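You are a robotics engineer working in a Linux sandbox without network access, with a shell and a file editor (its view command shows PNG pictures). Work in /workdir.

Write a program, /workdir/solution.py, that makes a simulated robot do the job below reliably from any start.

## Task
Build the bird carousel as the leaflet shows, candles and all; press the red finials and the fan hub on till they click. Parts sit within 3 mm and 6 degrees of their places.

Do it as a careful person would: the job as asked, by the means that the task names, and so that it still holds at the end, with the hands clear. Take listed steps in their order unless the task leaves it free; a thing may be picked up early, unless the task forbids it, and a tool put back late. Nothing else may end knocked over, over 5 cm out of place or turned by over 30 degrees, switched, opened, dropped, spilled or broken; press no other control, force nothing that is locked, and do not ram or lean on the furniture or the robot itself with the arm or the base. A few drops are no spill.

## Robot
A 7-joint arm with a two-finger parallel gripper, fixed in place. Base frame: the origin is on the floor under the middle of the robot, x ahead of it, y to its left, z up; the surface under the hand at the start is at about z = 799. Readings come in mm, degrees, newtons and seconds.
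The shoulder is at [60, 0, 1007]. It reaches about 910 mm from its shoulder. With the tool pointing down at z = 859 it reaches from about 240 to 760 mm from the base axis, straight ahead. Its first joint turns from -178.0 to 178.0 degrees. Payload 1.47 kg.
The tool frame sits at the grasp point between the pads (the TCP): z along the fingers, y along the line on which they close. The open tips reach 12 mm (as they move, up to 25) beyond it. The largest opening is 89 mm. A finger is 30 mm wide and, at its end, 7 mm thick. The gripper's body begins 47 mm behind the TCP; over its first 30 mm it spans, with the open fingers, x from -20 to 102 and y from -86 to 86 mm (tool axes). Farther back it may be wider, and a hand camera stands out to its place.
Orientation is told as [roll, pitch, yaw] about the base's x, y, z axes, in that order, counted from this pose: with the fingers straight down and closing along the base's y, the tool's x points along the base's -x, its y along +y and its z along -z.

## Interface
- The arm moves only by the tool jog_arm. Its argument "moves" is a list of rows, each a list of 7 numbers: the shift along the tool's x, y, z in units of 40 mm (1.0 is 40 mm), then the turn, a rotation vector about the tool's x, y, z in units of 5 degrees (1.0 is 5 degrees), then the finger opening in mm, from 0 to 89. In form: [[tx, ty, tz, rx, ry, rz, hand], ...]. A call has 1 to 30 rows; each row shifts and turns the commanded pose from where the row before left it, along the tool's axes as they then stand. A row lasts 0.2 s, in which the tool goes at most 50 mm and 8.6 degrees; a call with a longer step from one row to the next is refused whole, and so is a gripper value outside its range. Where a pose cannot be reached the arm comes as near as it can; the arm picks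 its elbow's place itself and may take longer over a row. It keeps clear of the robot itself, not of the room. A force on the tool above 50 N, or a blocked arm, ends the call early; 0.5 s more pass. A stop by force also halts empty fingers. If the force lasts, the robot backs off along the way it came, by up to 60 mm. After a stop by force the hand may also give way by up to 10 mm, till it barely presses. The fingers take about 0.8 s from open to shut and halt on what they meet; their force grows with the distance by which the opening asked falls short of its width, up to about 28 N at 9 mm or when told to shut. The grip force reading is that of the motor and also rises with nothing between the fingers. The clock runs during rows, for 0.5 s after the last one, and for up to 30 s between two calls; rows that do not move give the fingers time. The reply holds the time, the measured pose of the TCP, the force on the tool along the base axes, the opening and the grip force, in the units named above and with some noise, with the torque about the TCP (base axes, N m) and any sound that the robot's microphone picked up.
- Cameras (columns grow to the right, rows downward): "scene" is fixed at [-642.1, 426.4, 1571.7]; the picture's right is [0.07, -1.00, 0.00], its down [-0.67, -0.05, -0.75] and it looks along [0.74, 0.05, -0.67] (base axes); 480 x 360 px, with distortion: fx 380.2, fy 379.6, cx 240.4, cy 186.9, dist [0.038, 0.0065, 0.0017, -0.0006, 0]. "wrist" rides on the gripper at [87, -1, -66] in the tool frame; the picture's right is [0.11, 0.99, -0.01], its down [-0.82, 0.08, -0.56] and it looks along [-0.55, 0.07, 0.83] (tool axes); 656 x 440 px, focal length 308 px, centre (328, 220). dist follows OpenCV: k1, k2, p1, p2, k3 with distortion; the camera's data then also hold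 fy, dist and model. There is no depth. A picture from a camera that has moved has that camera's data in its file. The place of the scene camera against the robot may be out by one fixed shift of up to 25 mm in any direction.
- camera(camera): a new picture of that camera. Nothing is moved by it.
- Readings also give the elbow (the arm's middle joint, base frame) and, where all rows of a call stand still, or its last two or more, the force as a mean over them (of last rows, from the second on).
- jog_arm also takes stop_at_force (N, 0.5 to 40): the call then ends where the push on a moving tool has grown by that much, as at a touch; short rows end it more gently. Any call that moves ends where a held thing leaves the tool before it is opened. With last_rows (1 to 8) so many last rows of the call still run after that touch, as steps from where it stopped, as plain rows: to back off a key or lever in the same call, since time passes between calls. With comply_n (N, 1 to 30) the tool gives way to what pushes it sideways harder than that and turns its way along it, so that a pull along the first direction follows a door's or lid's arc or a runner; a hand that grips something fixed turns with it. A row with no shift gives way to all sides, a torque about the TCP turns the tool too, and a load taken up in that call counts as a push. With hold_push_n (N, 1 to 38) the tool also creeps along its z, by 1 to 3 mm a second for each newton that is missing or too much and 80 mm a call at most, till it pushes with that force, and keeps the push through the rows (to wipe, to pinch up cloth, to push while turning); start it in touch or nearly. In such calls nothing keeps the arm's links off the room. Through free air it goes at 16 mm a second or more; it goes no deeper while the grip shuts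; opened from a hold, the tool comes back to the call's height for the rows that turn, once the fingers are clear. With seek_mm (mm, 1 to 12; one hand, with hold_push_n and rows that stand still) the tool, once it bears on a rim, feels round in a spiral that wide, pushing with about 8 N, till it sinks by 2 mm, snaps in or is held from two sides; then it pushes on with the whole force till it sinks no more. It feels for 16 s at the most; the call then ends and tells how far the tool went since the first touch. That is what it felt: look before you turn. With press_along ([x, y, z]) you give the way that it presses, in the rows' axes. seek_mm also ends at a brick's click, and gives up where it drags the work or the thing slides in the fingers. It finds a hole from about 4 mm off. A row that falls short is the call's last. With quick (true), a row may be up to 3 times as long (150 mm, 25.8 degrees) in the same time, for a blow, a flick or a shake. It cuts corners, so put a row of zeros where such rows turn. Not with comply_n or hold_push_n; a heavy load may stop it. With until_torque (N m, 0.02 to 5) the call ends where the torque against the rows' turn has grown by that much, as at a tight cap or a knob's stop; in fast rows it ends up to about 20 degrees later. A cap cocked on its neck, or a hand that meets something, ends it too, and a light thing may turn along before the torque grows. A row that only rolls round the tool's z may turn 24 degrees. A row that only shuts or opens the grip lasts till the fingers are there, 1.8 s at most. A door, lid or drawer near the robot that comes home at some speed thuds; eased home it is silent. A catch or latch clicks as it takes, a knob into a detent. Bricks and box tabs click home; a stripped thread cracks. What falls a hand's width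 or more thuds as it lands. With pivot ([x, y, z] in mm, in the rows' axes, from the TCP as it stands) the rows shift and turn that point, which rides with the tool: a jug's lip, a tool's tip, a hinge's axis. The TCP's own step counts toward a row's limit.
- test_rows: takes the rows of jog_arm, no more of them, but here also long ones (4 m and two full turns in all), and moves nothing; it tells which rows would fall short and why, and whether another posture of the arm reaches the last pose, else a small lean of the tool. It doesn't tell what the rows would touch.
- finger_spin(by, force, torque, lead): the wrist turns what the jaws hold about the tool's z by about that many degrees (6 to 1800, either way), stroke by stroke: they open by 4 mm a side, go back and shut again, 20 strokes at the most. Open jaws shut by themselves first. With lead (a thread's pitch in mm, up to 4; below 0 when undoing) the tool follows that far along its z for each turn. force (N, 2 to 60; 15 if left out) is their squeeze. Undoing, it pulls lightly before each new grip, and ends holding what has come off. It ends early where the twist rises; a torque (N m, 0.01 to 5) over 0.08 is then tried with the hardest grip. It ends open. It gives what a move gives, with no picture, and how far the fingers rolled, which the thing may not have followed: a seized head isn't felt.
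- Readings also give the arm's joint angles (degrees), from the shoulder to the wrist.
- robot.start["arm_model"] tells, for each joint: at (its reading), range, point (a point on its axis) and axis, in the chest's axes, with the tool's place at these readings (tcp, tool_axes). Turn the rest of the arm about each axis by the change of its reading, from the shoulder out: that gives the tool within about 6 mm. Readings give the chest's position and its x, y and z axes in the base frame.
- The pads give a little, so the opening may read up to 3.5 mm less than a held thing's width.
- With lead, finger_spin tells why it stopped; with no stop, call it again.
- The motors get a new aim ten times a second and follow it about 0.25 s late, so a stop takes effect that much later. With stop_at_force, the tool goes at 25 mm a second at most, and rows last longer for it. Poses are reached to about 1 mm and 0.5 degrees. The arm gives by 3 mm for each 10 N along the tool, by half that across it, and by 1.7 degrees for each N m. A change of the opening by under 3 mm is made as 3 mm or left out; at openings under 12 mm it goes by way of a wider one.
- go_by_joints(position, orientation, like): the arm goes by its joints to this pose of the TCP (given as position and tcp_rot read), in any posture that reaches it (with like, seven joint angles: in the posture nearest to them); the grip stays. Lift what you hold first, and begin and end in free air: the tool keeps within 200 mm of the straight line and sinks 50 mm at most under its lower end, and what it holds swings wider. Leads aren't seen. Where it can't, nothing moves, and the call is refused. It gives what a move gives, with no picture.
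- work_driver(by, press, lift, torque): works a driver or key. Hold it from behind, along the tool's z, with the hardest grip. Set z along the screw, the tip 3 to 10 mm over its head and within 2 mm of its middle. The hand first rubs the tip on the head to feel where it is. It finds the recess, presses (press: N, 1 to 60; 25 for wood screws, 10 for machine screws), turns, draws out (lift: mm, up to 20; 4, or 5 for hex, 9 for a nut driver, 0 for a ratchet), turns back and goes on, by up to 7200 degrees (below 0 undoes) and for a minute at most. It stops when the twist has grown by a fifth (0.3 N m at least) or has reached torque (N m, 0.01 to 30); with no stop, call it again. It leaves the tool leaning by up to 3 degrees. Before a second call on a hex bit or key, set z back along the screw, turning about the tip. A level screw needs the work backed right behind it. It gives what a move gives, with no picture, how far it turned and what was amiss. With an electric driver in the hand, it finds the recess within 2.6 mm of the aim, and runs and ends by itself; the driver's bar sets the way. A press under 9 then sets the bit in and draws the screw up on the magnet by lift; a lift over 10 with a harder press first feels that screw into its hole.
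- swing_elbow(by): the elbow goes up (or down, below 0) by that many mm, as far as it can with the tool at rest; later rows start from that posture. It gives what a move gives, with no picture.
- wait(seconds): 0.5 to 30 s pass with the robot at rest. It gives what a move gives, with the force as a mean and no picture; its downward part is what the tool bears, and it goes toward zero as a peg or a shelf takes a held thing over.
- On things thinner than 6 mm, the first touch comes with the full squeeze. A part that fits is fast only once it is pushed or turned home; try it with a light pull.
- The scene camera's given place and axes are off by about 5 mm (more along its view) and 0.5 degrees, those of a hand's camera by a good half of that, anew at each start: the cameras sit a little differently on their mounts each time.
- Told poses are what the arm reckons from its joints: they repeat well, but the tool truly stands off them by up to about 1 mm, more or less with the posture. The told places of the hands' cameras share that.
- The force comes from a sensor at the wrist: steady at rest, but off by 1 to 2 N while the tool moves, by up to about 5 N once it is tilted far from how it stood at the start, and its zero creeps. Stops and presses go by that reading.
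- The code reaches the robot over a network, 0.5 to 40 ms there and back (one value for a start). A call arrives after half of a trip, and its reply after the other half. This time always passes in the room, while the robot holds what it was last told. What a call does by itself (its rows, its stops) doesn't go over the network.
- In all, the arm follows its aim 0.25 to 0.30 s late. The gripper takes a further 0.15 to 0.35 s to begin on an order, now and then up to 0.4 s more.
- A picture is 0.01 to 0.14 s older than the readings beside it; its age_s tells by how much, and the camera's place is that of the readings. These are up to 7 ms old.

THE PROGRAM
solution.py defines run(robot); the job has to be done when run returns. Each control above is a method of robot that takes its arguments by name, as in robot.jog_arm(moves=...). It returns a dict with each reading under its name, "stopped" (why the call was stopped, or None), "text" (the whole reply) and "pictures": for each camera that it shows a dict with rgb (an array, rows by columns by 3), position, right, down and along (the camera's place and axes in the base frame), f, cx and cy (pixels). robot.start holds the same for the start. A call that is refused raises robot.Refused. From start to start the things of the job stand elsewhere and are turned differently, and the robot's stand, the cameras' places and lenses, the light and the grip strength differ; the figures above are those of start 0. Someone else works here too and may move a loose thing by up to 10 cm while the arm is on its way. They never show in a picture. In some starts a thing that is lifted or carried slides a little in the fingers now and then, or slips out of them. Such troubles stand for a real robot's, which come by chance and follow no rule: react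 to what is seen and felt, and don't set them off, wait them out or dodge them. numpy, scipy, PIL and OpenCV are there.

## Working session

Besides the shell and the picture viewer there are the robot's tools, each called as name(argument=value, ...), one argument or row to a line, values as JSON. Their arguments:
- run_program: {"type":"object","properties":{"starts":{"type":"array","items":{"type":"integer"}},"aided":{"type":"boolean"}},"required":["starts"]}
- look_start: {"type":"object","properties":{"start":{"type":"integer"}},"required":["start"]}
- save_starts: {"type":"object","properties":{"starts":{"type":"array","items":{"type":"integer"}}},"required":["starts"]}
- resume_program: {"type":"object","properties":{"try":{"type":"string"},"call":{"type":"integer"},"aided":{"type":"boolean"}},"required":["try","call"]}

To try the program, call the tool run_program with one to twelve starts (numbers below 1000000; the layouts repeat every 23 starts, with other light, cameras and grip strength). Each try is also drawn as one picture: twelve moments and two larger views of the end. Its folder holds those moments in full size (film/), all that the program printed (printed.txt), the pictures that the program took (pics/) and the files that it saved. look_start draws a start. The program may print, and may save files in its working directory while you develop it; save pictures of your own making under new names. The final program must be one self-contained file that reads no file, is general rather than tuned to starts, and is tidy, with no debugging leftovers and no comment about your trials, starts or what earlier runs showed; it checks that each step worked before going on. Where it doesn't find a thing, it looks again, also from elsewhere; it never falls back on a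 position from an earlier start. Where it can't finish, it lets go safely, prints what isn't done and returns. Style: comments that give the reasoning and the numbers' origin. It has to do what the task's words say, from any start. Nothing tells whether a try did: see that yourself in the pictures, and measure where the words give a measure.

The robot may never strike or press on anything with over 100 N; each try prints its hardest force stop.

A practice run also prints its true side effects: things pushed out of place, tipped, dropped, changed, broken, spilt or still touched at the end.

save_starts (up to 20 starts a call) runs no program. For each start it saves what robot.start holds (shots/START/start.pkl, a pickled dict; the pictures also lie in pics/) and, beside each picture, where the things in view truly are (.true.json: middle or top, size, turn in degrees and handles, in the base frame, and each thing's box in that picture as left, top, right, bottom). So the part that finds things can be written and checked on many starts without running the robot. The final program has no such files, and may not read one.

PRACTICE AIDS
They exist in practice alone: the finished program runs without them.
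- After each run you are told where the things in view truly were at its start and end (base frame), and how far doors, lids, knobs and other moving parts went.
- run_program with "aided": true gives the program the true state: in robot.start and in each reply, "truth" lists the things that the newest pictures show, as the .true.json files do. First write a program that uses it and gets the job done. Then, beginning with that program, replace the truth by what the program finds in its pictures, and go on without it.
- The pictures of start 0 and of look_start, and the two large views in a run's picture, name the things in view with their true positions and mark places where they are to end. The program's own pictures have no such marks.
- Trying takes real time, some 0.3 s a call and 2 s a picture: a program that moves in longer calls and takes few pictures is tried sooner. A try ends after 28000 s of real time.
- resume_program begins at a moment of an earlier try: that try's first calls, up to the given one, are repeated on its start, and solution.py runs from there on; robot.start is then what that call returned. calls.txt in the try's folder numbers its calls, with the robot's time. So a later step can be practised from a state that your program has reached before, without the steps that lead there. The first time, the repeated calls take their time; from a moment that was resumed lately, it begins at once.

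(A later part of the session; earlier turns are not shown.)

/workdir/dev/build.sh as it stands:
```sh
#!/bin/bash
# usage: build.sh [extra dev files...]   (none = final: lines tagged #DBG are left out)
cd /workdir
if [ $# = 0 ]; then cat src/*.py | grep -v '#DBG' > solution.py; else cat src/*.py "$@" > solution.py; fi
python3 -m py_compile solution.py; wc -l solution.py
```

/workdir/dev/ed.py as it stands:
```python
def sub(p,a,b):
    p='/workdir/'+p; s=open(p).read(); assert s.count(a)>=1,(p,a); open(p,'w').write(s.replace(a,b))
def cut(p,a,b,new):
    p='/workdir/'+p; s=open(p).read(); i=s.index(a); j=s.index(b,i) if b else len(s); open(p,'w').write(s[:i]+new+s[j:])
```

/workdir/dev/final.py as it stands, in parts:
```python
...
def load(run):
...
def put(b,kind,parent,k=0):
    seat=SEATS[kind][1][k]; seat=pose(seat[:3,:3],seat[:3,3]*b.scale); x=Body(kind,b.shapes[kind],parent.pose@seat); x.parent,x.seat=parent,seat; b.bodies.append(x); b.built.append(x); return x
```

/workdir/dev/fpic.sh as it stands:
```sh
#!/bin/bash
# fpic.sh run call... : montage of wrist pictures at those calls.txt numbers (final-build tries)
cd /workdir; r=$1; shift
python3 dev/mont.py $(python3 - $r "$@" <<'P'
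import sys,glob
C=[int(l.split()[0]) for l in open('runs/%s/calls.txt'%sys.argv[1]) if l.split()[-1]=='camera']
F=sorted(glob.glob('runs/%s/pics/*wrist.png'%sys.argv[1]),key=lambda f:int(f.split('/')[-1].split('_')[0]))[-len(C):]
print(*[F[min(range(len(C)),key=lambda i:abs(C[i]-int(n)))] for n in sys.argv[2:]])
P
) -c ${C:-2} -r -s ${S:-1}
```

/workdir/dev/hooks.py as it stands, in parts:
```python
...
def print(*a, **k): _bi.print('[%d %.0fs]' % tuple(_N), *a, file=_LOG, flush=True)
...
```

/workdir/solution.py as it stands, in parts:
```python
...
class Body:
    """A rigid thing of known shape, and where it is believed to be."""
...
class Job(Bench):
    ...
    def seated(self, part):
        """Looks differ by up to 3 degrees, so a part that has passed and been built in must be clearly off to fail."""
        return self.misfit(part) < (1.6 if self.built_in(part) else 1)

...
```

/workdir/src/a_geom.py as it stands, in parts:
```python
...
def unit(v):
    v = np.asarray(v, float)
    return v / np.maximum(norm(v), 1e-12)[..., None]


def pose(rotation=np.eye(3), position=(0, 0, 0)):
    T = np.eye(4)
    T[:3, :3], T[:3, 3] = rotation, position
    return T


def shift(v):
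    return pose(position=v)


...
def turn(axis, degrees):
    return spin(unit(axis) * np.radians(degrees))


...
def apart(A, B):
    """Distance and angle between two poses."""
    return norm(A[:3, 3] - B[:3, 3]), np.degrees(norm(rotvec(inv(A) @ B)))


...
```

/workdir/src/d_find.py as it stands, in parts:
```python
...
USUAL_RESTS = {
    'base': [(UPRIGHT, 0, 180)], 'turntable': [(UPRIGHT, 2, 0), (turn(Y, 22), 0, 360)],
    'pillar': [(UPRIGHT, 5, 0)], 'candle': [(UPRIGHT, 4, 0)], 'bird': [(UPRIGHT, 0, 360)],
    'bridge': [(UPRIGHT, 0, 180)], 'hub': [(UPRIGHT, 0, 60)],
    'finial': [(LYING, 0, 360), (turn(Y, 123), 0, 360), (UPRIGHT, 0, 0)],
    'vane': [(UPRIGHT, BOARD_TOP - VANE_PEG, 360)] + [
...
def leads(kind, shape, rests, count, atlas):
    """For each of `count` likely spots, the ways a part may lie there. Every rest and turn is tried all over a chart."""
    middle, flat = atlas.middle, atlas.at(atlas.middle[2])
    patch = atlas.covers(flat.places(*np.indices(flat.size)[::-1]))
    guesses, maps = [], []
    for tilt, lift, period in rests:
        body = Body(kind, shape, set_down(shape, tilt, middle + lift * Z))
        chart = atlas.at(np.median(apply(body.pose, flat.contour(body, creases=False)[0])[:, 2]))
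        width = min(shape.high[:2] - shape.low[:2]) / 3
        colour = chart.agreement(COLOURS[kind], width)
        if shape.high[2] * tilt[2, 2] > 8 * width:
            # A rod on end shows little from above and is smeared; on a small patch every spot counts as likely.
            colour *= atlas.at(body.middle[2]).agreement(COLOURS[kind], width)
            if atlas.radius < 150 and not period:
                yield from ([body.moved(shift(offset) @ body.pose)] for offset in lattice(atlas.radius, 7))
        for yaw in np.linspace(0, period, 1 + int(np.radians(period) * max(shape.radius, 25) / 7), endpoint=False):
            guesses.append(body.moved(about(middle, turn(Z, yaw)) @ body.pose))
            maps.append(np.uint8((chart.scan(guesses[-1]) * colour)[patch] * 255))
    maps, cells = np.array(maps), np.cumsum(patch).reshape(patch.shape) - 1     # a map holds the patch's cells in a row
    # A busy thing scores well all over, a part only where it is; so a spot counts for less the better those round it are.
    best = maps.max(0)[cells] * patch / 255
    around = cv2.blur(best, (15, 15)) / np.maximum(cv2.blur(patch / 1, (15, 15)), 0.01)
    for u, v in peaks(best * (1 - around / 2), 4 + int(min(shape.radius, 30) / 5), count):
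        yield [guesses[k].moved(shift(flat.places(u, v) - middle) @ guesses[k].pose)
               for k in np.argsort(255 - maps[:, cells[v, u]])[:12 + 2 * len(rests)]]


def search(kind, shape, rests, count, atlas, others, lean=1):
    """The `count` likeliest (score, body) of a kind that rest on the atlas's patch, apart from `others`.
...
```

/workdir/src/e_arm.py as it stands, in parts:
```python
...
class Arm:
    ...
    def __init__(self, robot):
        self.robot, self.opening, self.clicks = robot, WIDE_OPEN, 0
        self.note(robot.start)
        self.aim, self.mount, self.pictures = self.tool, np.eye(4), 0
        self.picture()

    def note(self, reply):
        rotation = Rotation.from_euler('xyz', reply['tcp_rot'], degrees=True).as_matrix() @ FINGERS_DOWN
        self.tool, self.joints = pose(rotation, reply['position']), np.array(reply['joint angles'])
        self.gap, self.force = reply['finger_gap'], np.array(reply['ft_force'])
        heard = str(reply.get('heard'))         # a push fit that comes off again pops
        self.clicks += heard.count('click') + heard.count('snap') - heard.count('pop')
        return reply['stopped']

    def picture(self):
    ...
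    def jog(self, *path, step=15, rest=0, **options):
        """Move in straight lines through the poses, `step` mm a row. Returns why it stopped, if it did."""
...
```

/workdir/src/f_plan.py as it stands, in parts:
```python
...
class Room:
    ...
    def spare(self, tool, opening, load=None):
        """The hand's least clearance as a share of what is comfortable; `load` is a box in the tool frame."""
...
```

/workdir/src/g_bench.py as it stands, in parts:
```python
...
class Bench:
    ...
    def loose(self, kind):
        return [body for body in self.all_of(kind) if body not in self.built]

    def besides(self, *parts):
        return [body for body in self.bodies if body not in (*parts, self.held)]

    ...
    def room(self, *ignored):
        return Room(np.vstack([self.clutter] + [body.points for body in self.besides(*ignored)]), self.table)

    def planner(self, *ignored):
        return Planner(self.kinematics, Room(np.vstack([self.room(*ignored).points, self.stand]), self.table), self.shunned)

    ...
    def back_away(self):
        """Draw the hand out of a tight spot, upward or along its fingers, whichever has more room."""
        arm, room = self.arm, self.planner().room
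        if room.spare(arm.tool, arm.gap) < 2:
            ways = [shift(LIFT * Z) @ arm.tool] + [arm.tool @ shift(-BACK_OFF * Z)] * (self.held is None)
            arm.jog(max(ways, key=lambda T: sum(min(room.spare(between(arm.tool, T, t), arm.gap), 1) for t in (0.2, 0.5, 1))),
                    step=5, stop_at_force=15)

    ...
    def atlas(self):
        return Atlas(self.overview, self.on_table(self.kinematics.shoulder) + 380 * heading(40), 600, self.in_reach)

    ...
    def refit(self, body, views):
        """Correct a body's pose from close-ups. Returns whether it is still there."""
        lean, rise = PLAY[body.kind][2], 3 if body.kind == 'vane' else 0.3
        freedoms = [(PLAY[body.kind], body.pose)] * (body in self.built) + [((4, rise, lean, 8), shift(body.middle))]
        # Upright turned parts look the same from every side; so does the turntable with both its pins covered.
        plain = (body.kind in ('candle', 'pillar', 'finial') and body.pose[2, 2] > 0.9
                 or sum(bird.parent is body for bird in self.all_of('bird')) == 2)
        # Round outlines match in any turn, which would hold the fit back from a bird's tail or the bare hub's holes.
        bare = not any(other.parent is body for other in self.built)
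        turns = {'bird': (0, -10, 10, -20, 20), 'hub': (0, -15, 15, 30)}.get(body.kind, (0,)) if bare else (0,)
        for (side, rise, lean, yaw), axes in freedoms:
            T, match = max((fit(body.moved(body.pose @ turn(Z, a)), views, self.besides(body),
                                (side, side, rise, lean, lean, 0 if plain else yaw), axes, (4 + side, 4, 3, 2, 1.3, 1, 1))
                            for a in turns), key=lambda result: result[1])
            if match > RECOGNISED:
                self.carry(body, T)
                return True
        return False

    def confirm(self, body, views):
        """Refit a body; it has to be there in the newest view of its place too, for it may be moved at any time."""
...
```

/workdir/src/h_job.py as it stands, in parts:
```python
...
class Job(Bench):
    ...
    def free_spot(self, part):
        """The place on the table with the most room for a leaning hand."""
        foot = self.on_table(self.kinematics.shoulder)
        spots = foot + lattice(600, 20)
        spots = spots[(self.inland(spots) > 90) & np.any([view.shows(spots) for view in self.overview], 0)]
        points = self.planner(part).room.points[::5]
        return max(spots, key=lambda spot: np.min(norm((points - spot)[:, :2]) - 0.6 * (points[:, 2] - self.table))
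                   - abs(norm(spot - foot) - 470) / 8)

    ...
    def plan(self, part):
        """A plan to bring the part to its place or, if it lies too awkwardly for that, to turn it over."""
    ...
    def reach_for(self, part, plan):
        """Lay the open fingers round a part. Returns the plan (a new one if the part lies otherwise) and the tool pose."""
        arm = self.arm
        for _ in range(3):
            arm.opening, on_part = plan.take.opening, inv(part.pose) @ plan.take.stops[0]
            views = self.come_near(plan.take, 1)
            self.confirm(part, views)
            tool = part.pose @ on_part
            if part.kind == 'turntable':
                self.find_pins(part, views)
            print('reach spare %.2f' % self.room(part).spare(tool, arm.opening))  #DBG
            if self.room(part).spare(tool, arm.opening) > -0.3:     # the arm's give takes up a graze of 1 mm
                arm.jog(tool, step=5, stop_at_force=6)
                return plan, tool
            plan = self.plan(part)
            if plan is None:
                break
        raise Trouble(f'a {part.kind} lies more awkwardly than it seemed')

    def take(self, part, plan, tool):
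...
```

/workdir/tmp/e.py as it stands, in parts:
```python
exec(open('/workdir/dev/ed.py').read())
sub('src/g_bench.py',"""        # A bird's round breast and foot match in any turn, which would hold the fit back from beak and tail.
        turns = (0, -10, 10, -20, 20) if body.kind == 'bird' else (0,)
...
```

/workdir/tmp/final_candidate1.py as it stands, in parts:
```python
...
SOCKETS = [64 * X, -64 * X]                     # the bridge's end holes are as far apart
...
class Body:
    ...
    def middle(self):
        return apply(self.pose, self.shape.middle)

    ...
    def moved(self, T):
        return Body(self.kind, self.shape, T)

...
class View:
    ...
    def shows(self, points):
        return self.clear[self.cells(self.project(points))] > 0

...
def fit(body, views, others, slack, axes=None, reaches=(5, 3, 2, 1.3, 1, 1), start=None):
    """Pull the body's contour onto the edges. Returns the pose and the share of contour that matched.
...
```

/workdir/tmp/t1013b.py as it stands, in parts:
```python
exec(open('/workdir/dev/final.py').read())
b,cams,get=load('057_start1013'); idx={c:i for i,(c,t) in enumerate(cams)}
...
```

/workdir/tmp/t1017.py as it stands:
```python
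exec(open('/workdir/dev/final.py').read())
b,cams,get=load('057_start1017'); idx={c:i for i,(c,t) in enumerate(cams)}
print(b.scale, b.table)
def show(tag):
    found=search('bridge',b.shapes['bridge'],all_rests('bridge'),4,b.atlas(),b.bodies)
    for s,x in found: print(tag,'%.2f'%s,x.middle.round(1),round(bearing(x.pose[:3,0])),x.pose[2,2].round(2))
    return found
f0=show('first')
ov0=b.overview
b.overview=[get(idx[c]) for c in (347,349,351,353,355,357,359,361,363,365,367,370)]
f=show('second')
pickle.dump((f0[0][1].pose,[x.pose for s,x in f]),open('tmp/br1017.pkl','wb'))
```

View /workdir/tmp/m.png

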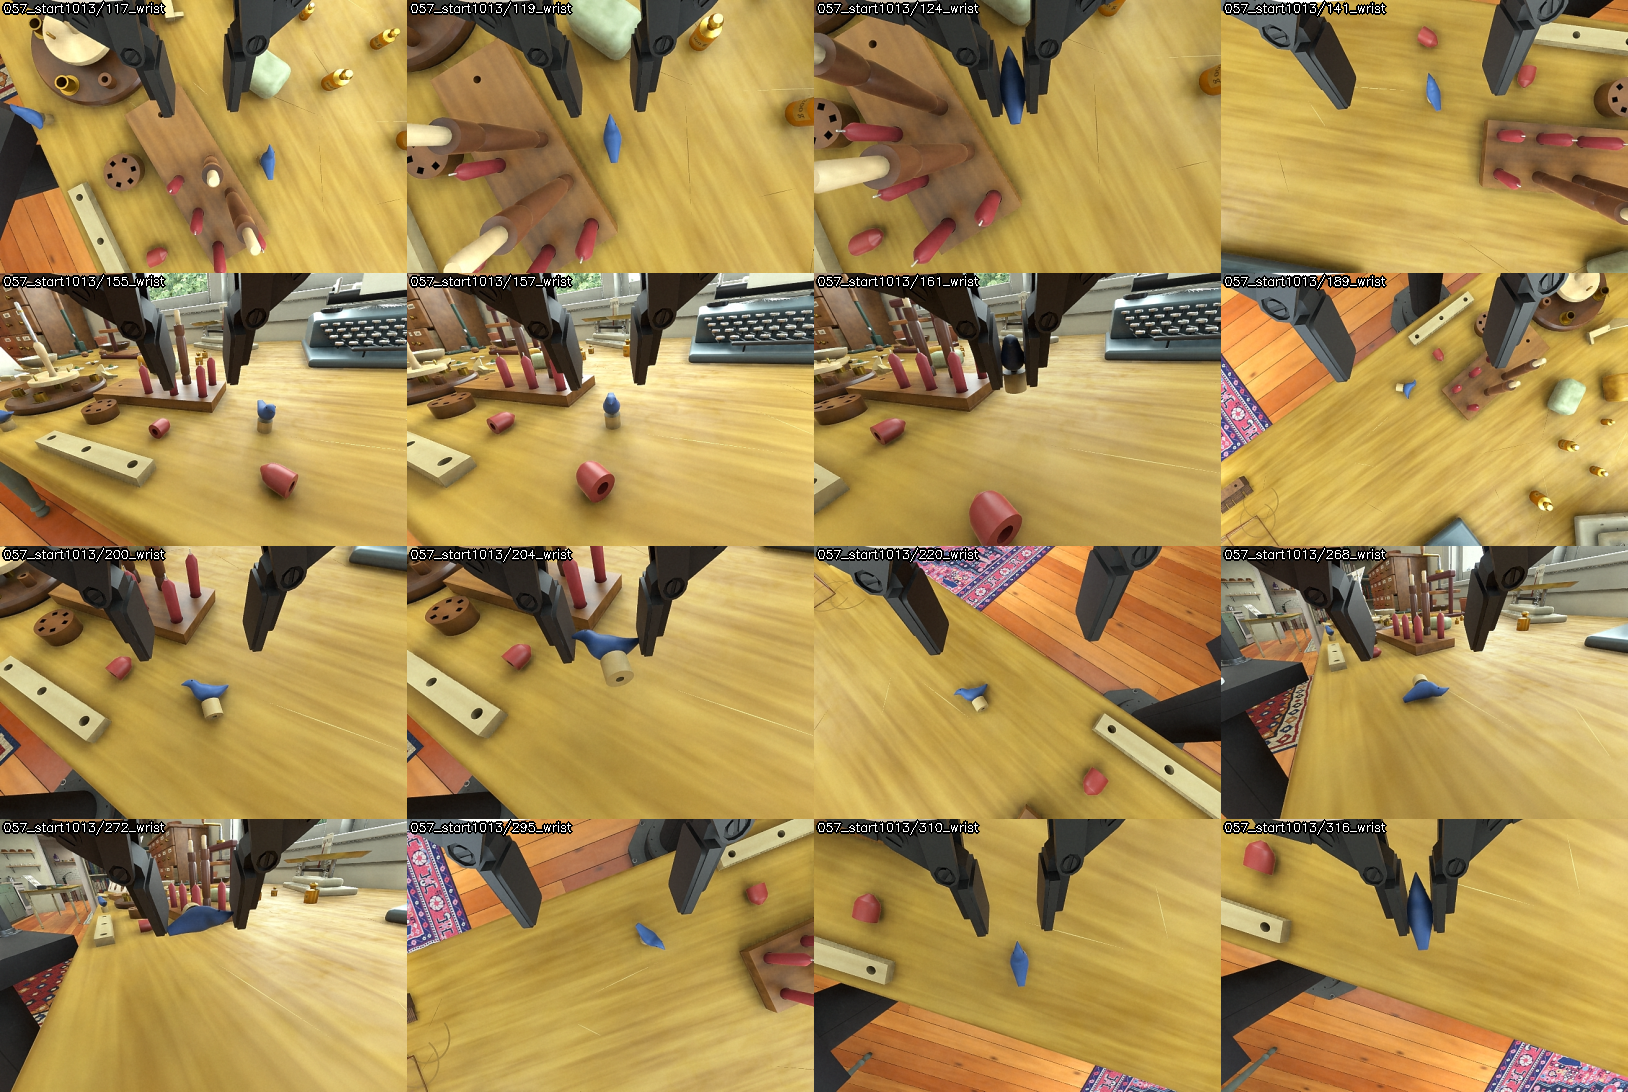

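```bash
cd /workdir && cat src/f_plan.py
```

```text
# ---------------------------------------------------------------------------------------------
# Planning: which grasp, and which way, leave the hand enough room
# ---------------------------------------------------------------------------------------------

Pinch = collections.namedtuple('Pinch', 'point axis width depth cost roll', defaults=(0, 0))
Grasp = collections.namedtuple('Grasp', 'pose settled width cost')      # the tool on the part, before and after closing
Place = collections.namedtuple('Place', 'pose cost seat', defaults=(0, None))       # a pose for the part
Visit = collections.namedtuple('Visit', 'cost place opening stops joints')  # stops: there, behind it, above it
Plan = collections.namedtuple('Plan', 'cost grasp take give')

# Where a part may be pinched; depth is how far the tips should reach past the point. A vane's stem
# may also be pinched askew: the pads roll it onto its nearer flats, or hold it across its diagonal.
PINCHES = {
    'turntable': [Pinch(146.5 * Z, Y, 5.9, 6), Pinch(115 * Z, Y, 5.9, 10, 1), Pinch(74 * Z, Y, 14.8, 10, 0.5)],
    'bird': [Pinch(BREAST, Y, 16.8, 9)],
    'candle': [Pinch(42 * Z, Y, 12.8, 12)],
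    'pillar': [Pinch(98 * Z, Y, 15.8, 18), Pinch(75 * Z, Y, 15.8, 12, 0.5)],
    'bridge': [Pinch(x * X + 8 * Z, Y, 22, 6, x / 12) for x in (0, 24, 38)],
    'finial': [Pinch(12.5 * Z, Y, 18.6, 7)],
    'hub': [Pinch(11 * Z, Y, 48, 8)],
    'vane': [Pinch(STEM + 3.85 * Z, Y, 9.7, 8), Pinch(3 * X + 10 * Z, Y, 9.7, 8, 3)]
    + [Pinch(STEM + x * X, Z, 12.3, 4, 0.5) for x in (6.5, 8.5, 10.5)]
    + [Pinch(STEM + x * X, apply(turn(X, roll), Y), stem_width(roll), 5, 3 + 2 * (x < 0), settled - roll)
       for roll, settled, x in ((-20, 0, 0), (18, 0, 0), (35, 0, 0), (35, 0, -12), (52, 52, 1), (70, 90, 8))]}
# Further pinches, good only for turning a part over: beak to tail, by the foot, top to underside, by the peg.
# A fallen bird lies with its tail on the table, so there the pinch is askew, to keep both fingers level.
TURNING_PINCHES = {
    'bird': [Pinch(0.6 * X + 31 * Z, unit((43, 0, 8)), 43.8, 6, 1)]
    + [Pinch(1.6 * side * Y + 31.3 * Z, unit((43, 9 * side, 8)), 43.6, 5.5, 2) for side in (-1, 1)]
    + [Pinch(5 * Z, heading(a), 15.8, 6, 4) for a in range(0, 180, 45)],
    'bridge': [Pinch(5.5 * Z + y * Y, Z, 11, 6, 1) for y in (-7, 7)],
    'vane': [Pinch(-10 * Z, X, 5.6, 6)]}
# The turns about its z that leave a part the same to the fingers.
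ROUND = range(0, 360, 15)
SAME_TO_HOLD = {'bird': (0,), 'bridge': (0, 180), 'vane': (0,)}

# Clearances at which the hand's boxes (plate, rib, knuckle, links, camera, housing, housing, wrist)
# and a carried part are comfortable. The farther from the tips, the less exactly they are known.
COMFORT = np.array([3.5, 4, 7, 9, 12, 14, 20, 25, 12])
TOO_TIGHT = 0.2         # share of those clearances below which a pose is ruled out
BACK_OFF = 65           # the hand looks at a part from this far behind the grasp
LIFT = 45               # clears the pegs of the rack and the board three times over


@functools.cache
def grasps_for(kind, shape, turning):
    """Every way of laying the pads over the pinch points that keeps the rest of the hand off the part."""
    grasps, scale = [], shape.scale
    for point, axis, width, depth, cost, roll in PINCHES[kind] + TURNING_PINCHES.get(kind, []) * turning:
        # Less than 3 mm inside a pad's edge, a rounded part is squeezed out.
        for side, pitch, deep, along in itertools.product((1, -1), ROUND, {depth, (depth + 3) / 2, 3},
                                                          (0, -5, 5, -9, 9, -12, 12)):
            z = apply(turn(axis, pitch), unit(np.cross(axis, X if abs(axis[0]) < 0.1 else Y)))
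            T = frame(z, np.cross(side * axis, z), point * scale) @ shift((along, 0, deep - tip_reach(width * scale)))
            if Room(shape.points, -np.inf).spare(T, width * scale + 1.2) > 0.1:
                blind = kind == 'vane' and T[0, 0] > 0      # the fingers hide the peg from the camera
                grasps.append(Grasp(T, about(point * scale, turn(X, roll)) @ T, width * scale,
                                    cost + 5.5 * (1 - deep / depth) ** 2 + abs(along / 8.5) ** 3 + 3 * blind))
    return grasps


def lean_cost(lean):
    """An upright hand is the most exact and has the most room; one that points upward is of no use here."""
    return np.where(lean < 93, (lean / 50) ** 2, np.inf)


def squeeze(spare):
    """The cost of having only this share of the comfortable clearances."""
    return np.where(spare > TOO_TIGHT, 1.2 / np.clip(spare, TOO_TIGHT, 1.5) - 0.8, np.inf)


class Room:
    """The table and a cloud of points that the hand must keep clear of."""

    def __init__(self, points, table):
        self.points, self.table = points, table

    def near(self, point, radius):
        return Room(self.points[norm(self.points - point) < radius], self.table)

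    def heights(self, tools, low, high):
        """How far each box in the tool frame stays above the table, for one tool pose or many."""
        up = tools[..., 2, :3].copy()
        up[..., 1] = -np.abs(up[..., 1])        # the boxes stand for whichever finger is lower
        return up @ (low + high).T / 2 - np.abs(up) @ (high - low).T / 2 + tools[..., 2, 3:] - self.table

    def spare(self, tool, opening, load=None):
        """The hand's least clearance as a share of what is comfortable; `load` is a box in the tool frame."""
        low, high = hand_boxes(opening, load)
        gaps = self.heights(tool, low, high)
        if gaps.min() > 0:
            x, y, z = np.float32(apply(inv(tool), self.points).T)
            y = np.abs(y)       # the hand is the same on both sides

            def outside(a, b):
                return np.max([a[0] - x, x - b[0], a[1] - y, y - b[1], a[2] - z, z - b[2]], 0)

            close = outside(low.min(0), high.max(0)) < 45
            x, y, z = x[close], y[close], z[close]
            gaps = np.minimum(gaps, outside(low.T[..., None], high.T[..., None]).min(1, initial=np.inf))
        return np.min(gaps / COMFORT[:len(gaps)])

    def tightness(self, tools, opening):
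        """A cost for the tightest of these poses; infinite if the hand would touch something."""
        least = 1.5
        for tool in tools:
            least = min(least, self.spare(tool, opening))
            if least < TOO_TIGHT:
                break
        return squeeze(least)

    def clears_arm(self, links):
        """Whether the forearm and the wrist (at most 55 mm from their centre lines) stay clear."""
        spine = np.vstack([*np.linspace(links[:, 3], links[:, 4], 8), links[:, 6]])
        high = self.points[self.points[:, 2] > spine[:, 2].min() - 70]
        return spine[:, 2].min() > self.table + 75 and not np.any(cKDTree(spine).query(high)[0] < 70)


class Planner:
    """Weighs poses of the hand; `shunned` lists tool poses at which something has gone wrong."""

    def __init__(self, kinematics, room, shunned):
        self.kinematics, self.room, self.shunned = kinematics, room, shunned

    def options(self, on_part, width, places):
        """The cheapest few hundred (cost with the table's nearness, cost without, place, tool pose)."""
        tools = np.array([place.pose for place in places]) @ on_part
        costs = lean_cost(angle(tools[:, :3, 2], -Z)) + [place.cost for place in places]
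        costs += 3 * tools[:, 2, 1] ** 2 * (places[0].seat is None)     # a loose part may tip on the lower finger
        for other in self.shunned:
            unlike = angle(tools[:, :3, 2], other[:3, 2]) + np.abs(wrap(angle(tools[:, :3, 1], other[:3, 1]), 180))
            costs += 6 * (norm((tools - other)[:, :3, 3]) < 30) * np.exp(-(unlike / 25) ** 2)
        least = costs + squeeze(np.min(self.room.heights(tools, *hand_boxes(width + 4)) / COMFORT[:-1], 1))
        return [(least[k], costs[k], places[k], tools[k]) for k in np.argsort(least)[:300] if least[k] < np.inf]

    def visit(self, options, openings, rise, limit=np.inf):
        """The best of the options, or None. The hand must be free both along its fingers and up by `rise`."""
        ranked = []
        for least, cost, place, tool in options:
            if least >= limit:
                break
            if cost + self.room.tightness([tool], openings[0]) >= limit:
                continue
            room = self.room.near(apply(tool, -150 * Z), 300)
            way = [tool @ shift(-back * Z) for back in (0, 15, 35, BACK_OFF)]
            tight = room.tightness(way + [shift(up * Z) @ tool for up in (20, LIFT, rise)], openings[0])
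            if cost + tight < limit:
                # Wider jaws forgive more, so take the widest that costs little room.
                opening = max(o for o in openings if o == openings[0] or room.tightness(way, o) < tight + 0.3)
                stops = [tool, way[-1], shift(rise * Z) @ tool]
                ranked.append(Visit(cost + tight + 0.3 * (opening == openings[0]), place, opening, stops, None))
        best = None
        for option in sorted(ranked, key=lambda visit: visit.cost):
            if option.cost >= limit:
                break
            strain, joints = self.kinematics.follow(option.stops)
            if option.cost + strain < limit and self.room.clears_arm(self.kinematics.forward(joints)[1]):
                best = option._replace(cost=option.cost + strain, joints=joints)
                limit = best.cost - 0.2
        return best

    def to_give(self, on_part, width, places, rise, limit=np.inf):
        # On the table the fingers open wide if they can, or a part might wedge between them as it topples.
        openings = width + np.array([4, 8] if places[0].seat else [4, 8, 16, 26])
        return self.visit(self.options(on_part, width, places), openings, rise, limit)

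    def plan(self, grasps, starts, goals, rise):
        """A good Plan for bringing a part from one of the starts to one of the goals, or None."""
        downs = np.array([-start.pose[2, :3] for start in starts])
        leans = angle(np.array([grasp.pose[:3, 2] for grasp in grasps])[:, None], downs).min(1)
        costs = lean_cost(leans) + [grasp.cost for grasp in grasps]
        best, limit = None, np.inf
        for least, grasp in sorted(zip(costs, grasps), key=lambda entry: entry[0]):
            if least >= limit:
                break
            takes = self.options(grasp.pose, grasp.width, starts)
            gives = takes and self.options(grasp.settled, grasp.width, goals)
            take = gives and self.visit(takes, grasp.width + np.array([5, 10, 18]), LIFT, limit - grasp.cost - gives[0][0])
            give = take and self.to_give(grasp.settled, grasp.width, goals, rise, limit - grasp.cost - take.cost)
            if give:
                best = Plan(grasp.cost + take.cost + give.cost, grasp, take, give)
                # Only a clearly better plan is worth more search.
                limit = best.cost - 0.15 * (best.cost - give.place.cost) - 0.2
        return best

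    def raised(self, tool, joints, level, opening, load):
        """(tool, joints) at the given height above a pose, drawn towards the robot if need be; else the pose itself."""
        inward = unit((self.kinematics.shoulder - tool[:3, 3]) * (1, 1, 0))
        up = max(level - tool[2, 3], 0)
        tools = [shift(up * (Z + pull * inward)) @ tool for pull in (0, 0.3, 0.6, 1, -0.5)]
        solved, reached = self.kinematics.solve(tools, joints)
        for k in np.argsort(self.kinematics.strain(solved) + np.arange(5)):
            if reached[k] and self.clear_ramp(tool, tools[k], opening, load):
                return tools[k], solved[k]
        return tool, joints

    def clear_ramp(self, foot, top, opening, load):
        """Whether the way up from a pose is clear, or at least no tighter than the pose itself."""
        load = load if norm((top - foot)[:2, 3]) > 1 else None      # straight up, a held part always comes free
        least = min(0.1, self.room.spare(foot, opening, load) - 0.1)
        shares = np.linspace(0, 1, 2 + int(apart(foot, top)[0] / 10))
        return all(self.room.spare(between(foot, top, t), opening, load) > least for t in shares)

    def route(self, start, end, opening, load):
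        """The lowest clear way between two (tool, joints), or None: straight up, across by the joints, straight down."""
        high = Room(self.room.points + 25 * Z, self.room.table + 25)
        for level in self.room.table + np.arange(100, 501, 40):
            (first, a), (last, b) = (self.raised(*foot, level, opening, load) for foot in (start, end))
            joints = np.linspace(a, b, 3 + int(np.max(np.abs(b - a) / (2, 2, 3, 2, 4, 4, 8))))
            tools, links, _ = self.kinematics.forward(joints)
            if all(high.spare(tool, opening, load) > 1.2 for tool in tools) and self.room.clears_arm(links):
                # go_by_joints refuses a way that strays far from the straight line, so long arcs are split.
                sag = min(first[2, 3], last[2, 3]) - tools[:, 2, 3].min()
                pieces = 1 + int(max(np.abs(b - a)[:6].max() / 75, sag / 35))
                tools[-1] = last
                return first, [(tools[k], joints[k]) for k in np.array_split(np.arange(1, len(joints)), pieces)], end[0]
        return None
```

```bash
cd /workdir && cat dev/ed.py && python3 - <<'E'
exec(open('/workdir/dev/ed.py').read())
sub('d_find','''        width = min(shape.high[:2] - shape.low[:2]) / 3
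''','''        width = min(shape.high[:2] - shape.low[:2]) / (1.2 if kind == 'bridge' else 3)     # the bridge's middle is a hole
''')
sub('g_bench','''        for (side, rise, lean, yaw), axes in freedoms:
            T, match = max((fit(body.moved(body.pose @ turn(Z, a)), views, self.besides(body),
                                (side, side, rise, lean, lean, 0 if plain else yaw), axes, (4 + side, 4, 3, 2, 1.3, 1, 1))
                            for a in turns), key=lambda result: result[1])
''','''        guesses = [(turn(Z, a), 0) for a in turns]
        # One hole off, the bridge still matches on about 0.2 less of its contour, which would pass.
        guesses += [(shift(at * self.scale), 0.1) for at in SOCKETS if bare and body.kind == 'bridge']
        for (side, rise, lean, yaw), axes in freedoms:
            slack, fits = (side, side, rise, lean, lean, 0 if plain else yaw), []
            for guess, doubt in guesses:
                T, match = fit(body.moved(body.pose @ guess), views, self.besides(body), slack, axes, (4 + side, 4, 3, 2, 1.3, 1, 1))
                fits.append((T, match - doubt))
            T, match = max(fits, key=lambda result: result[1])
''')
sub('h_job','''            if self.room(part).spare(tool, arm.opening) > -0.3:     # the arm's give takes up a graze of 1 mm
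''','''            # The arm's give takes up a graze of 1 mm.
            if apart(tool, plan.take.stops[0])[0] < 20 and self.room(part).spare(tool, arm.opening) > -0.3:
''')
sub('h_job','''        points = self.planner(part).room.points[::5]
''','''        # A finial rolls far at a touch, so it gets as wide a berth as something 80 mm tall.
        points = np.vstack([self.planner(part).room.points[::5]]
                           + [body.middle + 80 * Z for body in self.loose('finial') if body is not part])
''')
sub('e_arm','''        return reply['stopped']
''','''        self.blocked = 'blocked' in str(reply['stopped'])
        return reply['stopped']
''')
sub('e_arm','''        self.aim, self.mount, self.pictures = self.tool, np.eye(4), 0
''','''        self.home, self.aim, self.mount, self.pictures = self.tool, self.tool, np.eye(4), 0
''')
sub('g_bench','''        arm, room = self.arm, self.planner().room
        if room.spare(arm.tool, arm.gap) < 2:
''','''        arm, room = self.arm, self.planner().room
        if arm.blocked:     # by the robot's own foot or mast, which it leaves behind on the way to where it began
            arm.jog(shift(80 * unit((arm.home - arm.tool)[:3, 3] + 50 * Z)) @ arm.tool, step=5, stop_at_force=3)
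        if room.spare(arm.tool, arm.gap) < 2:
''')
E
awk 'length>130' src/*.py | grep -v DBG
cat > dev/x_unblock.py <<'E'
def run(robot):
    job=Job(robot); arm=job.arm; job.table=807
    print(robot.start['stopped'],arm.tool[:3,3],arm.joints, robot.start['elbow'])
    arm.home=shift((336.7,317.7,1114.0))
    print(arm.jog(shift(100*Z)@arm.tool,step=30),arm.tool[:3,3],arm.blocked)
    job.back_away(); print(arm.tool[:3,3],arm.blocked,arm.joints)
    print(arm.jog(shift(100*Z)@arm.tool,step=30),arm.tool[:3,3],arm.blocked)
E
dev/build.sh dev/x_unblock.py
```

```text
def sub(p,a,b):
    p='/workdir/'+p; s=open(p).read(); assert s.count(a)>=1,(p,a); open(p,'w').write(s.replace(a,b))
def cut(p,a,b,new):
    p='/workdir/'+p; s=open(p).read(); i=s.index(a); j=s.index(b,i) if b else len(s); open(p,'w').write(s[:i]+new+s[j:])
2299 solution.pyTraceback (most recent call last):
  File "<stdin>", line 2, in <module>
  File "<string>", line 2, in sub
FileNotFoundError: [Errno 2] No such file or directory: '/workdir/d_find'
```

```bash
cd /workdir && python3 - <<'E'
exec(open('/workdir/dev/ed.py').read())
sub('src/d_find.py','''        width = min(shape.high[:2] - shape.low[:2]) / 3
''','''        width = min(shape.high[:2] - shape.low[:2]) / (1.2 if kind == 'bridge' else 3)     # the bridge's middle is a hole
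''')
sub('src/g_bench.py','''        for (side, rise, lean, yaw), axes in freedoms:
            T, match = max((fit(body.moved(body.pose @ turn(Z, a)), views, self.besides(body),
                                (side, side, rise, lean, lean, 0 if plain else yaw), axes, (4 + side, 4, 3, 2, 1.3, 1, 1))
                            for a in turns), key=lambda result: result[1])
''','''        guesses = [(body.moved(body.pose @ turn(Z, a)), 0) for a in turns]
        # One hole off, the bridge's sides and two of its holes still match; the true place does better by 0.2 or more.
        guesses += [(body.moved(body.pose @ shift(at * self.scale)), 0.1) for at in SOCKETS if bare and body.kind == 'bridge']
        for (side, rise, lean, yaw), axes in freedoms:
            slack, fits = (side, side, rise, lean, lean, 0 if plain else yaw), []
            for guess, doubt in guesses:
                T, match = fit(guess, views, self.besides(body), slack, axes, (4 + side, 4, 3, 2, 1.3, 1, 1))
                fits.append((T, match - doubt))
            T, match = max(fits, key=lambda result: result[1])
''')
sub('src/g_bench.py','by 0.2 or more.','by about 0.2.')
sub('src/h_job.py','''            if self.room(part).spare(tool, arm.opening) > -0.3:     # the arm's give takes up a graze of 1 mm
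''','''            # The arm's give takes up a graze of 1 mm.
            if apart(tool, plan.take.stops[0])[0] < 20 and self.room(part).spare(tool, arm.opening) > -0.3:
''')
sub('src/h_job.py','''        points = self.planner(part).room.points[::5]
''','''        # A finial rolls far at a touch, so it gets as wide a berth as something 80 mm taller.
        points = np.vstack([self.planner(part).room.points[::5]]
                           + [body.middle + 80 * Z for body in self.loose('finial') if body is not part])
''')
sub('src/e_arm.py','''        return reply['stopped']
''','''        self.blocked = 'blocked' in str(reply['stopped'])
        return reply['stopped']
''')
sub('src/e_arm.py','''        self.aim, self.mount, self.pictures = self.tool, np.eye(4), 0
''','''        self.home, self.aim, self.mount, self.pictures = self.tool, self.tool, np.eye(4), 0
''')
sub('src/g_bench.py','''        arm, room = self.arm, self.planner().room
        if room.spare(arm.tool, arm.gap) < 2:
''','''        arm, room = self.arm, self.planner().room
        if arm.blocked:     # by the robot's own foot or mast, which it leaves behind on the way to where it began
            arm.jog(shift(80 * unit((arm.home - arm.tool)[:3, 3] + 50 * Z)) @ arm.tool, step=5, stop_at_force=3)
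        if room.spare(arm.tool, arm.gap) < 2:
''')
E
awk 'length>130' src/*.py | grep -v DBG; dev/build.sh dev/x_unblock.py; python3 tmp/t1017.py; cat dev/thaw.py | head -20
```

```text
2310 solution.py
1.081404943756049 794.7307025800827
first 0.74 [502.1 214.5 800.8] 150 1.0
first 0.30 [497.8 209.4 823.5] 150 0.0
first 0.23 [-37.7 667.9 805.9] 145 -0.01
first 0.23 [444.2 248.2 814.7] 150 1.0
second 0.71 [472.2 263.5 800.6] 150 1.0
second 0.31 [487.7 253.6 813.4] 150 1.0
second 0.25 [571.  239.5 805.3] 141 0.02
second 0.23 [ 771.7 -186.8  824.3] 138 -0.01
exec(open('/workdir/dev/common.py').read())
cv2.setNumThreads(1)
def thaw(folder,n=None):
    folder='/workdir/runs/'+folder
    ns=sorted(int(g.split('snap')[-1][:-4]) for g in glob.glob(folder+'/snap*.pkl'))
    n=ns[0] if n is None else ns[-1] if n<0 else n
    f = pickle.load(open('%s/snap%d.pkl' % (folder, n), 'rb'))
    b = Job.__new__(Job); b.gone = []; b.doubted = []; b.stale = False; b.lean = b.idle = 0; b.taken_at = None; b.__dict__.update(f['d']); b.arm = Arm.__new__(Arm); b.arm.__dict__.update(f['arm'])
    b.kinematics = Kinematics.__new__(Kinematics); b.kinematics.__dict__.update(f['kin'])
    b.shapes = {k: Shape(v, b.scale) for k, v in SOLIDS.items()}; b.bodies = [Body(k, b.shapes[k], frame(T[:3, 2], T[:3, 0], T[:3, 3])) for k, T, _ in f['bodies']]
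    for x, (_, _, p) in zip(b.bodies, f['bodies']): x.parent = None if p is None else b.bodies[p]
    for i, x in enumerate(b.bodies): x.seat = f['seats'][i] if 'seats' in f else x.parent and inv(x.parent.pose) @ x.pose
    b.built = [b.bodies[i] for i in f['built']]; b.base = b.built[0]; b.held = None if f['held'] is None else b.bodies[f['held']]
    ov = max(k for k in (int(g.split('overview')[-1][:-4]) for g in glob.glob(folder + '/overview*.pkl')) if k <= n)
    b.overview = [View(*a, b.mount_error) for a in pickle.load(open('%s/overview%d.pkl' % (folder, ov), 'rb'))]
    return b
def plan_view(b,mid=None,radius=420,k=2,text=''):
    mid=np.array([350,300,0.]) if mid is None else mid
    c=Chart(b.overview,b.on_table(mid)+12*Z,radius); im=cv2.resize(bgr(c.lab),None,fx=k,fy=k)
    def dots(P,col):
```

resume_program(
  try="057_start1013",
  call=1085,
)

```text
start 1013: the program ran to its end; ended at 1848 s after 4 calls; force stops 0; side effects: carousel finial1 on the floor; picture: runs/058_start1013/film.png
truly, at the start (base frame, mm): carousel turntable middle [671.0, 99.0, 889.0], turned 132.0 degrees; little blue bird middle [293.0, 238.0, 828.0], turned 157.0 degrees; little blue bird middle [620.0, 288.0, 828.0], turned 114.0 degrees; turned pillar middle [548.0, 263.0, 881.0], turned -9.0 degrees; turned pillar middle [589.0, 230.0, 881.0], turned 151.0 degrees; bridge bar middle [438.0, 103.0, 813.0], turned -43.0 degrees; fan vane middle [30.0, 494.0, 814.0], turned 96.0 degrees; fan vane middle [120.0, 564.0, 830.0], turned 149.0 degrees; fan vane middle [160.0, 631.0, 830.0], turned 149.0 degrees; fan vane middle [403.0, 482.0, 819.0], turned 121.0 degrees; fan vane middle [226.0, 501.0, 830.0], turned -31.0 degrees; fan vane middle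 [265.0, 569.0, 830.0], turned -31.0 degrees; little red candle middle [516.0, 223.0, 843.0], turned 126.0 degrees; little red candle middle [556.0, 190.0, 843.0], turned 75.0 degrees; little red candle middle [596.0, 157.0, 843.0], turned 47.0 degrees; little red candle middle [629.0, 197.0, 843.0], turned 16.0 degrees
truly, at the end (base frame, mm): carousel turntable middle [328.0, 369.0, 909.0], turned -46.0 degrees; little blue bird middle [351.0, 391.0, 875.0], turned 133.0 degrees; little blue bird middle [306.0, 347.0, 875.0], turned -46.0 degrees; turned pillar middle [378.0, 321.0, 896.0], turned -68.0 degrees; turned pillar middle [279.0, 418.0, 896.0], turned 21.0 degrees; bridge bar middle [329.0, 369.0, 949.0], turned 135.0 degrees; fan vane middle [30.0, 494.0, 814.0], turned 96.0 degrees; fan vane middle [120.0, 564.0, 830.0], turned 149.0 degrees; fan vane middle [160.0, 631.0, 830.0], turned 149.0 degrees; fan vane middle [403.0, 482.0, 819.0], turned 121.0 degrees; fan vane middle [226.0, 501.0, 830.0], turned -31.0 degrees; fan vane middle [265.0, 569.0, 830.0], turned -31.0 degrees; little red candle middle [257.0, 362.0, 858.0], turned -11.0 degrees; little red candle middle [323.0, 297.0, 859.0], turned 36.0 degrees; red finial middle [523.0, 111.0, 818.0], turned 43.0 degrees; fan hub middle [436.0, 207.0, 817.0], turned -24.0 degrees
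stopped in row 3: the arm was blocked (arm near the robot's body); the commanded pose is now the measured one [-196.8  616.5 1082.5] [107.2  35.7   9.2  51.3  -4.1  83.3  -5.9] [-11.1, 201.0, 1214.9]
stopped in row 2: the arm was blocked (arm near the robot's body); the commanded pose is now the measured one [-196.9  616.5 1081.6] True
[-127.6  578.4 1091.7] False [ 99.6  19.    9.7  75.   -0.9  76.4 -11.6]
None [-127.9  579.8 1190.6] False
```

```bash
cd /workdir && cat > tmp/tbr.py <<'E'
exec(open('/workdir/dev/final.py').read())
for run in sys.argv[1:]:
    b,cams,get=load(run)
    f=search('bridge',b.shapes['bridge'],USUAL_RESTS['bridge'],1,b.atlas(),b.bodies); L=f[0][1]
    tt=put(b,'turntable',b.base); [put(b,'pillar',b.base,k) for k in (0,1)]; oth=list(b.bodies); B=put(b,'bridge',b.base)
    out=[]; n=0
    def ms(x,v,o): return [fit(x.moved(x.pose@shift(k*64*b.scale*X)),[v],o,(1,1,.4,.2,.2,1),None,(5,4,3,2,1.3,1,1))[1] for k in (0,-1,1)]
    for i in range(55,len(cams)):
        v=get(i)
        if v.shows(B.points).mean()<0.05: continue
        m=ms(B,v,oth)
        if n or max(m)>0.6:
            if not n:
                out+=['L%.2f/%.2f'%(mm[0],max(mm[1:])) for mm in (ms(L,get(j),[b.base]) for j in (i-5,i-4))]
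            n+=1; out.append('%.2f/%.2f'%(m[0],max(m[1:])))
        if n>7: break
    print(run,'%.2f'%f[0][0],*out,flush=True)
E
(python3 tmp/tbr.py 057_start101{2,4,5,6,7} & python3 tmp/tbr.py 056_start10{06,07,08,09,10,11} & wait)
```

```text
056_start1006 0.79 L0.79/0.61 L0.93/0.70 0.94/0.69 0.90/0.78 0.56/0.38 0.80/0.44 0.84/0.68 0.78/0.64 0.79/0.65 0.65/0.54
057_start1012 0.62 L0.73/0.59 L0.90/0.78 0.91/0.77 0.82/0.38 0.65/0.32 0.17/0.18 0.81/0.53 0.56/0.38 0.76/0.46 0.81/0.70
056_start1007 0.83 L0.82/0.53 L0.94/0.66 0.90/0.66 0.81/0.46 0.80/0.48 0.87/0.53 0.87/0.50 0.78/0.46 0.80/0.60 0.80/0.61
057_start1014 0.68 L0.76/0.57 L0.91/0.72 0.93/0.71 0.89/0.52 0.57/0.41 0.75/0.48 0.81/0.79 0.76/0.71 0.74/0.70 0.71/0.36
056_start1008 0.82 L0.90/0.77 L0.95/0.79 0.92/0.74 0.90/0.68 0.85/0.46 0.85/0.40 0.83/0.76 0.80/0.76 0.79/0.75 0.88/0.69
057_start1015 0.83 L0.82/0.63 L0.92/0.74 0.79/0.66 0.80/0.54 0.70/0.56 0.81/0.47 0.74/0.60 0.76/0.45 0.75/0.45 0.73/0.66
056_start1009 0.86 L0.88/0.69 L0.90/0.74 0.91/0.76 0.90/0.75 0.53/0.33 0.79/0.47 0.70/0.56 0.52/0.41 0.50/0.46 0.70/0.43
057_start1016 0.81 L0.78/0.60 L0.90/0.72 0.84/0.71 0.74/0.61 0.68/0.50 0.76/0.52 0.84/0.70 0.57/0.70 0.35/0.41 0.65/0.42
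056_start1010 0.72 L0.89/0.74 L0.23/0.24 0.92/0.73 0.87/0.48 0.76/0.51 0.61/0.41 0.72/0.39 0.91/0.61 0.92/0.65 0.90/0.77
057_start1017 0.74 L0.24/0.29 L0.27/0.32 0.52/0.92 0.51/0.88 0.45/0.75 0.46/0.79 0.52/0.91 0.23/0.48 0.29/0.46 0.22/0.47
056_start1011 0.75 L0.92/0.57 L0.90/0.61 0.91/0.61 0.84/0.54 0.62/0.38 0.70/0.35 0.76/0.36 0.45/0.44 0.58/0.49 0.70/0.43
```

```bash
cd /workdir && python3 - <<'E'
exec(open('/workdir/dev/ed.py').read())
cut('src/g_bench.py','''        # One hole off, the bridge's sides''','''        for (side, rise, lean, yaw), axes in freedoms:''','''        if body.kind == 'bridge' and bare and self.held is None:
            # One hole off, its sides and two of its holes still match; the true place does better by about 0.2.
            guesses += [(body.moved(body.pose @ shift(at * self.scale)), 0.1) for at in SOCKETS]
''')
E
dev/build.sh; cat > tmp/t1017e.py <<'E'
exec(open('/workdir/dev/final.py').read())
b,cams,get=load('057_start1017'); idx={c:i for i,(c,t) in enumerate(cams)}; b.held=None
br=Body('bridge',b.shapes['bridge'],shift((412.3,298.4,b.table))@turn(Z,150)); b.bodies.append(br)
b.confirm(br,[get(idx[374]),get(idx[376])]); print(br.middle); b.bodies.remove(br)
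tt=put(b,'turntable',b.base); [put(b,'pillar',b.base,k) for k in (0,1)]; B=put(b,'bridge',b.base)
print(b.refit(B,[get(idx[399])]),B.middle,b.seated(B))
E
python3 tmp/t1017e.py; sed -n '/    def refit(self/,/    def confirm/p' solution.py
```

```text
2290 solution.py
[472.11 263.16 801.06]
seated bridge [68.81 -0.2   0.4 ] [ 0.01 -0.04  0.24]
True [340.75 469.48 937.34] False
    def refit(self, body, views):
        """Correct a body's pose from close-ups. Returns whether it is still there."""
        lean, rise = PLAY[body.kind][2], 3 if body.kind == 'vane' else 0.3
        freedoms = [(PLAY[body.kind], body.pose)] * (body in self.built) + [((4, rise, lean, 8), shift(body.middle))]
        # Upright turned parts look the same from every side; so does the turntable with both its pins covered.
        plain = (body.kind in ('candle', 'pillar', 'finial') and body.pose[2, 2] > 0.9
                 or sum(bird.parent is body for bird in self.all_of('bird')) == 2)
        # Round outlines match in any turn, which would hold the fit back from a bird's tail or the bare hub's holes.
        bare = not any(other.parent is body for other in self.built)
        turns = {'bird': (0, -10, 10, -20, 20), 'hub': (0, -15, 15, 30)}.get(body.kind, (0,)) if bare else (0,)
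        guesses = [(body.moved(body.pose @ turn(Z, a)), 0) for a in turns]
        if body.kind == 'bridge' and bare and self.held is None:
            # One hole off, its sides and two of its holes still match; the true place does better by about 0.2.
            guesses += [(body.moved(body.pose @ shift(at * self.scale)), 0.1) for at in SOCKETS]
        for (side, rise, lean, yaw), axes in freedoms:
            slack, fits = (side, side, rise, lean, lean, 0 if plain else yaw), []
            for guess, doubt in guesses:
                T, match = fit(guess, views, self.besides(body), slack, axes, (4 + side, 4, 3, 2, 1.3, 1, 1))
                fits.append((T, match - doubt))
            T, match = max(fits, key=lambda result: result[1])
            if match > RECOGNISED:
                self.carry(body, T)
                return True
        return False

    def confirm(self, body, views):
```

```bash
cd /workdir && cat > tmp/tcan.py <<'E'
exec(open('/workdir/dev/final.py').read())
b,cams,get=load('057_start1017'); idx={c:i for i,(c,t) in enumerate(cams)}; b.held=None
tt=put(b,'turntable',b.base); C=[put(b,'candle',b.base,k) for k in range(4)]
print([c.middle.round(1) for c in C])
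for i,(c,t) in enumerate(cams):
    if 150<c<300 or c>960:
        v=get(i); out=[]
        for x in C:
            r=[fit(x,[v],b.besides(x),(.4,.4,rise,1,1,0),x.pose,(4.4,4,3,2,1.3,1,1)) for rise in (0.3,2)]
            out.append('%.1f/%.1f (%.2f)'%((r[0][0]-x.pose)[2,3],(r[1][0]-x.pose)[2,3],r[1][1]) if r[0][1]>0.45 else '-')
        if set(out)!={'-'}: print(c,*out,sep=' | ')
E
python3 tmp/tcan.py; grep -h "^lower candle\|^short" runs/054_start*/log.txt | grep -A1 candle | grep short | awk '{printf "%.1f ",$2}'
```

```text
[array([288.8, 440.5, 845.3]), array([299.2, 349.3, 845.3]), array([407.8, 361.7, 845.3]), array([397.5, 452.9, 845.3])]
184 | - | 0.1/0.5 (0.74) | - | -
200 | - | -0.0/-0.2 (0.83) | - | -
202 | - | 0.1/0.2 (0.80) | - | -
209 | - | 0.0/0.0 (0.76) | 0.1/0.4 (0.69) | -
214 | - | 0.1/1.0 (0.74) | - | -
216 | - | -0.0/-0.0 (0.50) | -0.0/-0.0 (0.64) | -
225 | - | -0.0/-0.1 (0.81) | - | -
227 | - | -0.0/-0.1 (0.77) | - | -
233 | 0.1/0.9 (0.71) | 0.0/0.2 (0.77) | - | -
239 | - | - | 0.1/0.7 (0.72) | -
250 | -0.0/-0.5 (0.57) | - | -0.0/-0.1 (0.82) | -
252 | - | 0.1/0.3 (0.72) | -0.0/-0.0 (0.81) | -
259 | - | - | -0.1/-0.3 (0.80) | 0.2/1.4 (0.77)
265 | 0.0/0.2 (0.61) | 0.0/0.0 (0.57) | 0.0/0.5 (0.51) | 0.0/0.0 (0.54)
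269 | -0.0/-0.1 (0.53) | 0.0/0.1 (0.65) | -0.0/-0.1 (0.63) | 0.0/1.6 (0.65)
273 | 0.0/0.6 (0.65) | 0.0/0.3 (0.52) | -0.0/-0.1 (0.61) | 0.0/0.7 (0.63)
277 | 0.0/0.1 (0.68) | 0.0/0.3 (0.71) | - | 0.1/1.3 (0.75)
292 | 0.0/0.1 (0.60) | 0.0/0.2 (0.69) | 0.0/0.6 (0.70) | -
294 | 0.0/0.3 (0.74) | 0.0/0.6 (0.65) | 0.0/0.1 (0.71) | -
962 | 0.0/0.1 (0.50) | - | - | 0.0/0.5 (0.51)
966 | - | - | 0.0/0.5 (0.53) | 0.0/0.8 (0.56)
970 | - | - | -0.0/-0.0 (0.70) | 0.1/1.2 (0.62)
975 | - | - | 0.0/0.2 (0.58) | 0.0/0.7 (0.63)
980 | -0.0/-0.1 (0.69) | 0.0/0.1 (0.76) | - | -
```

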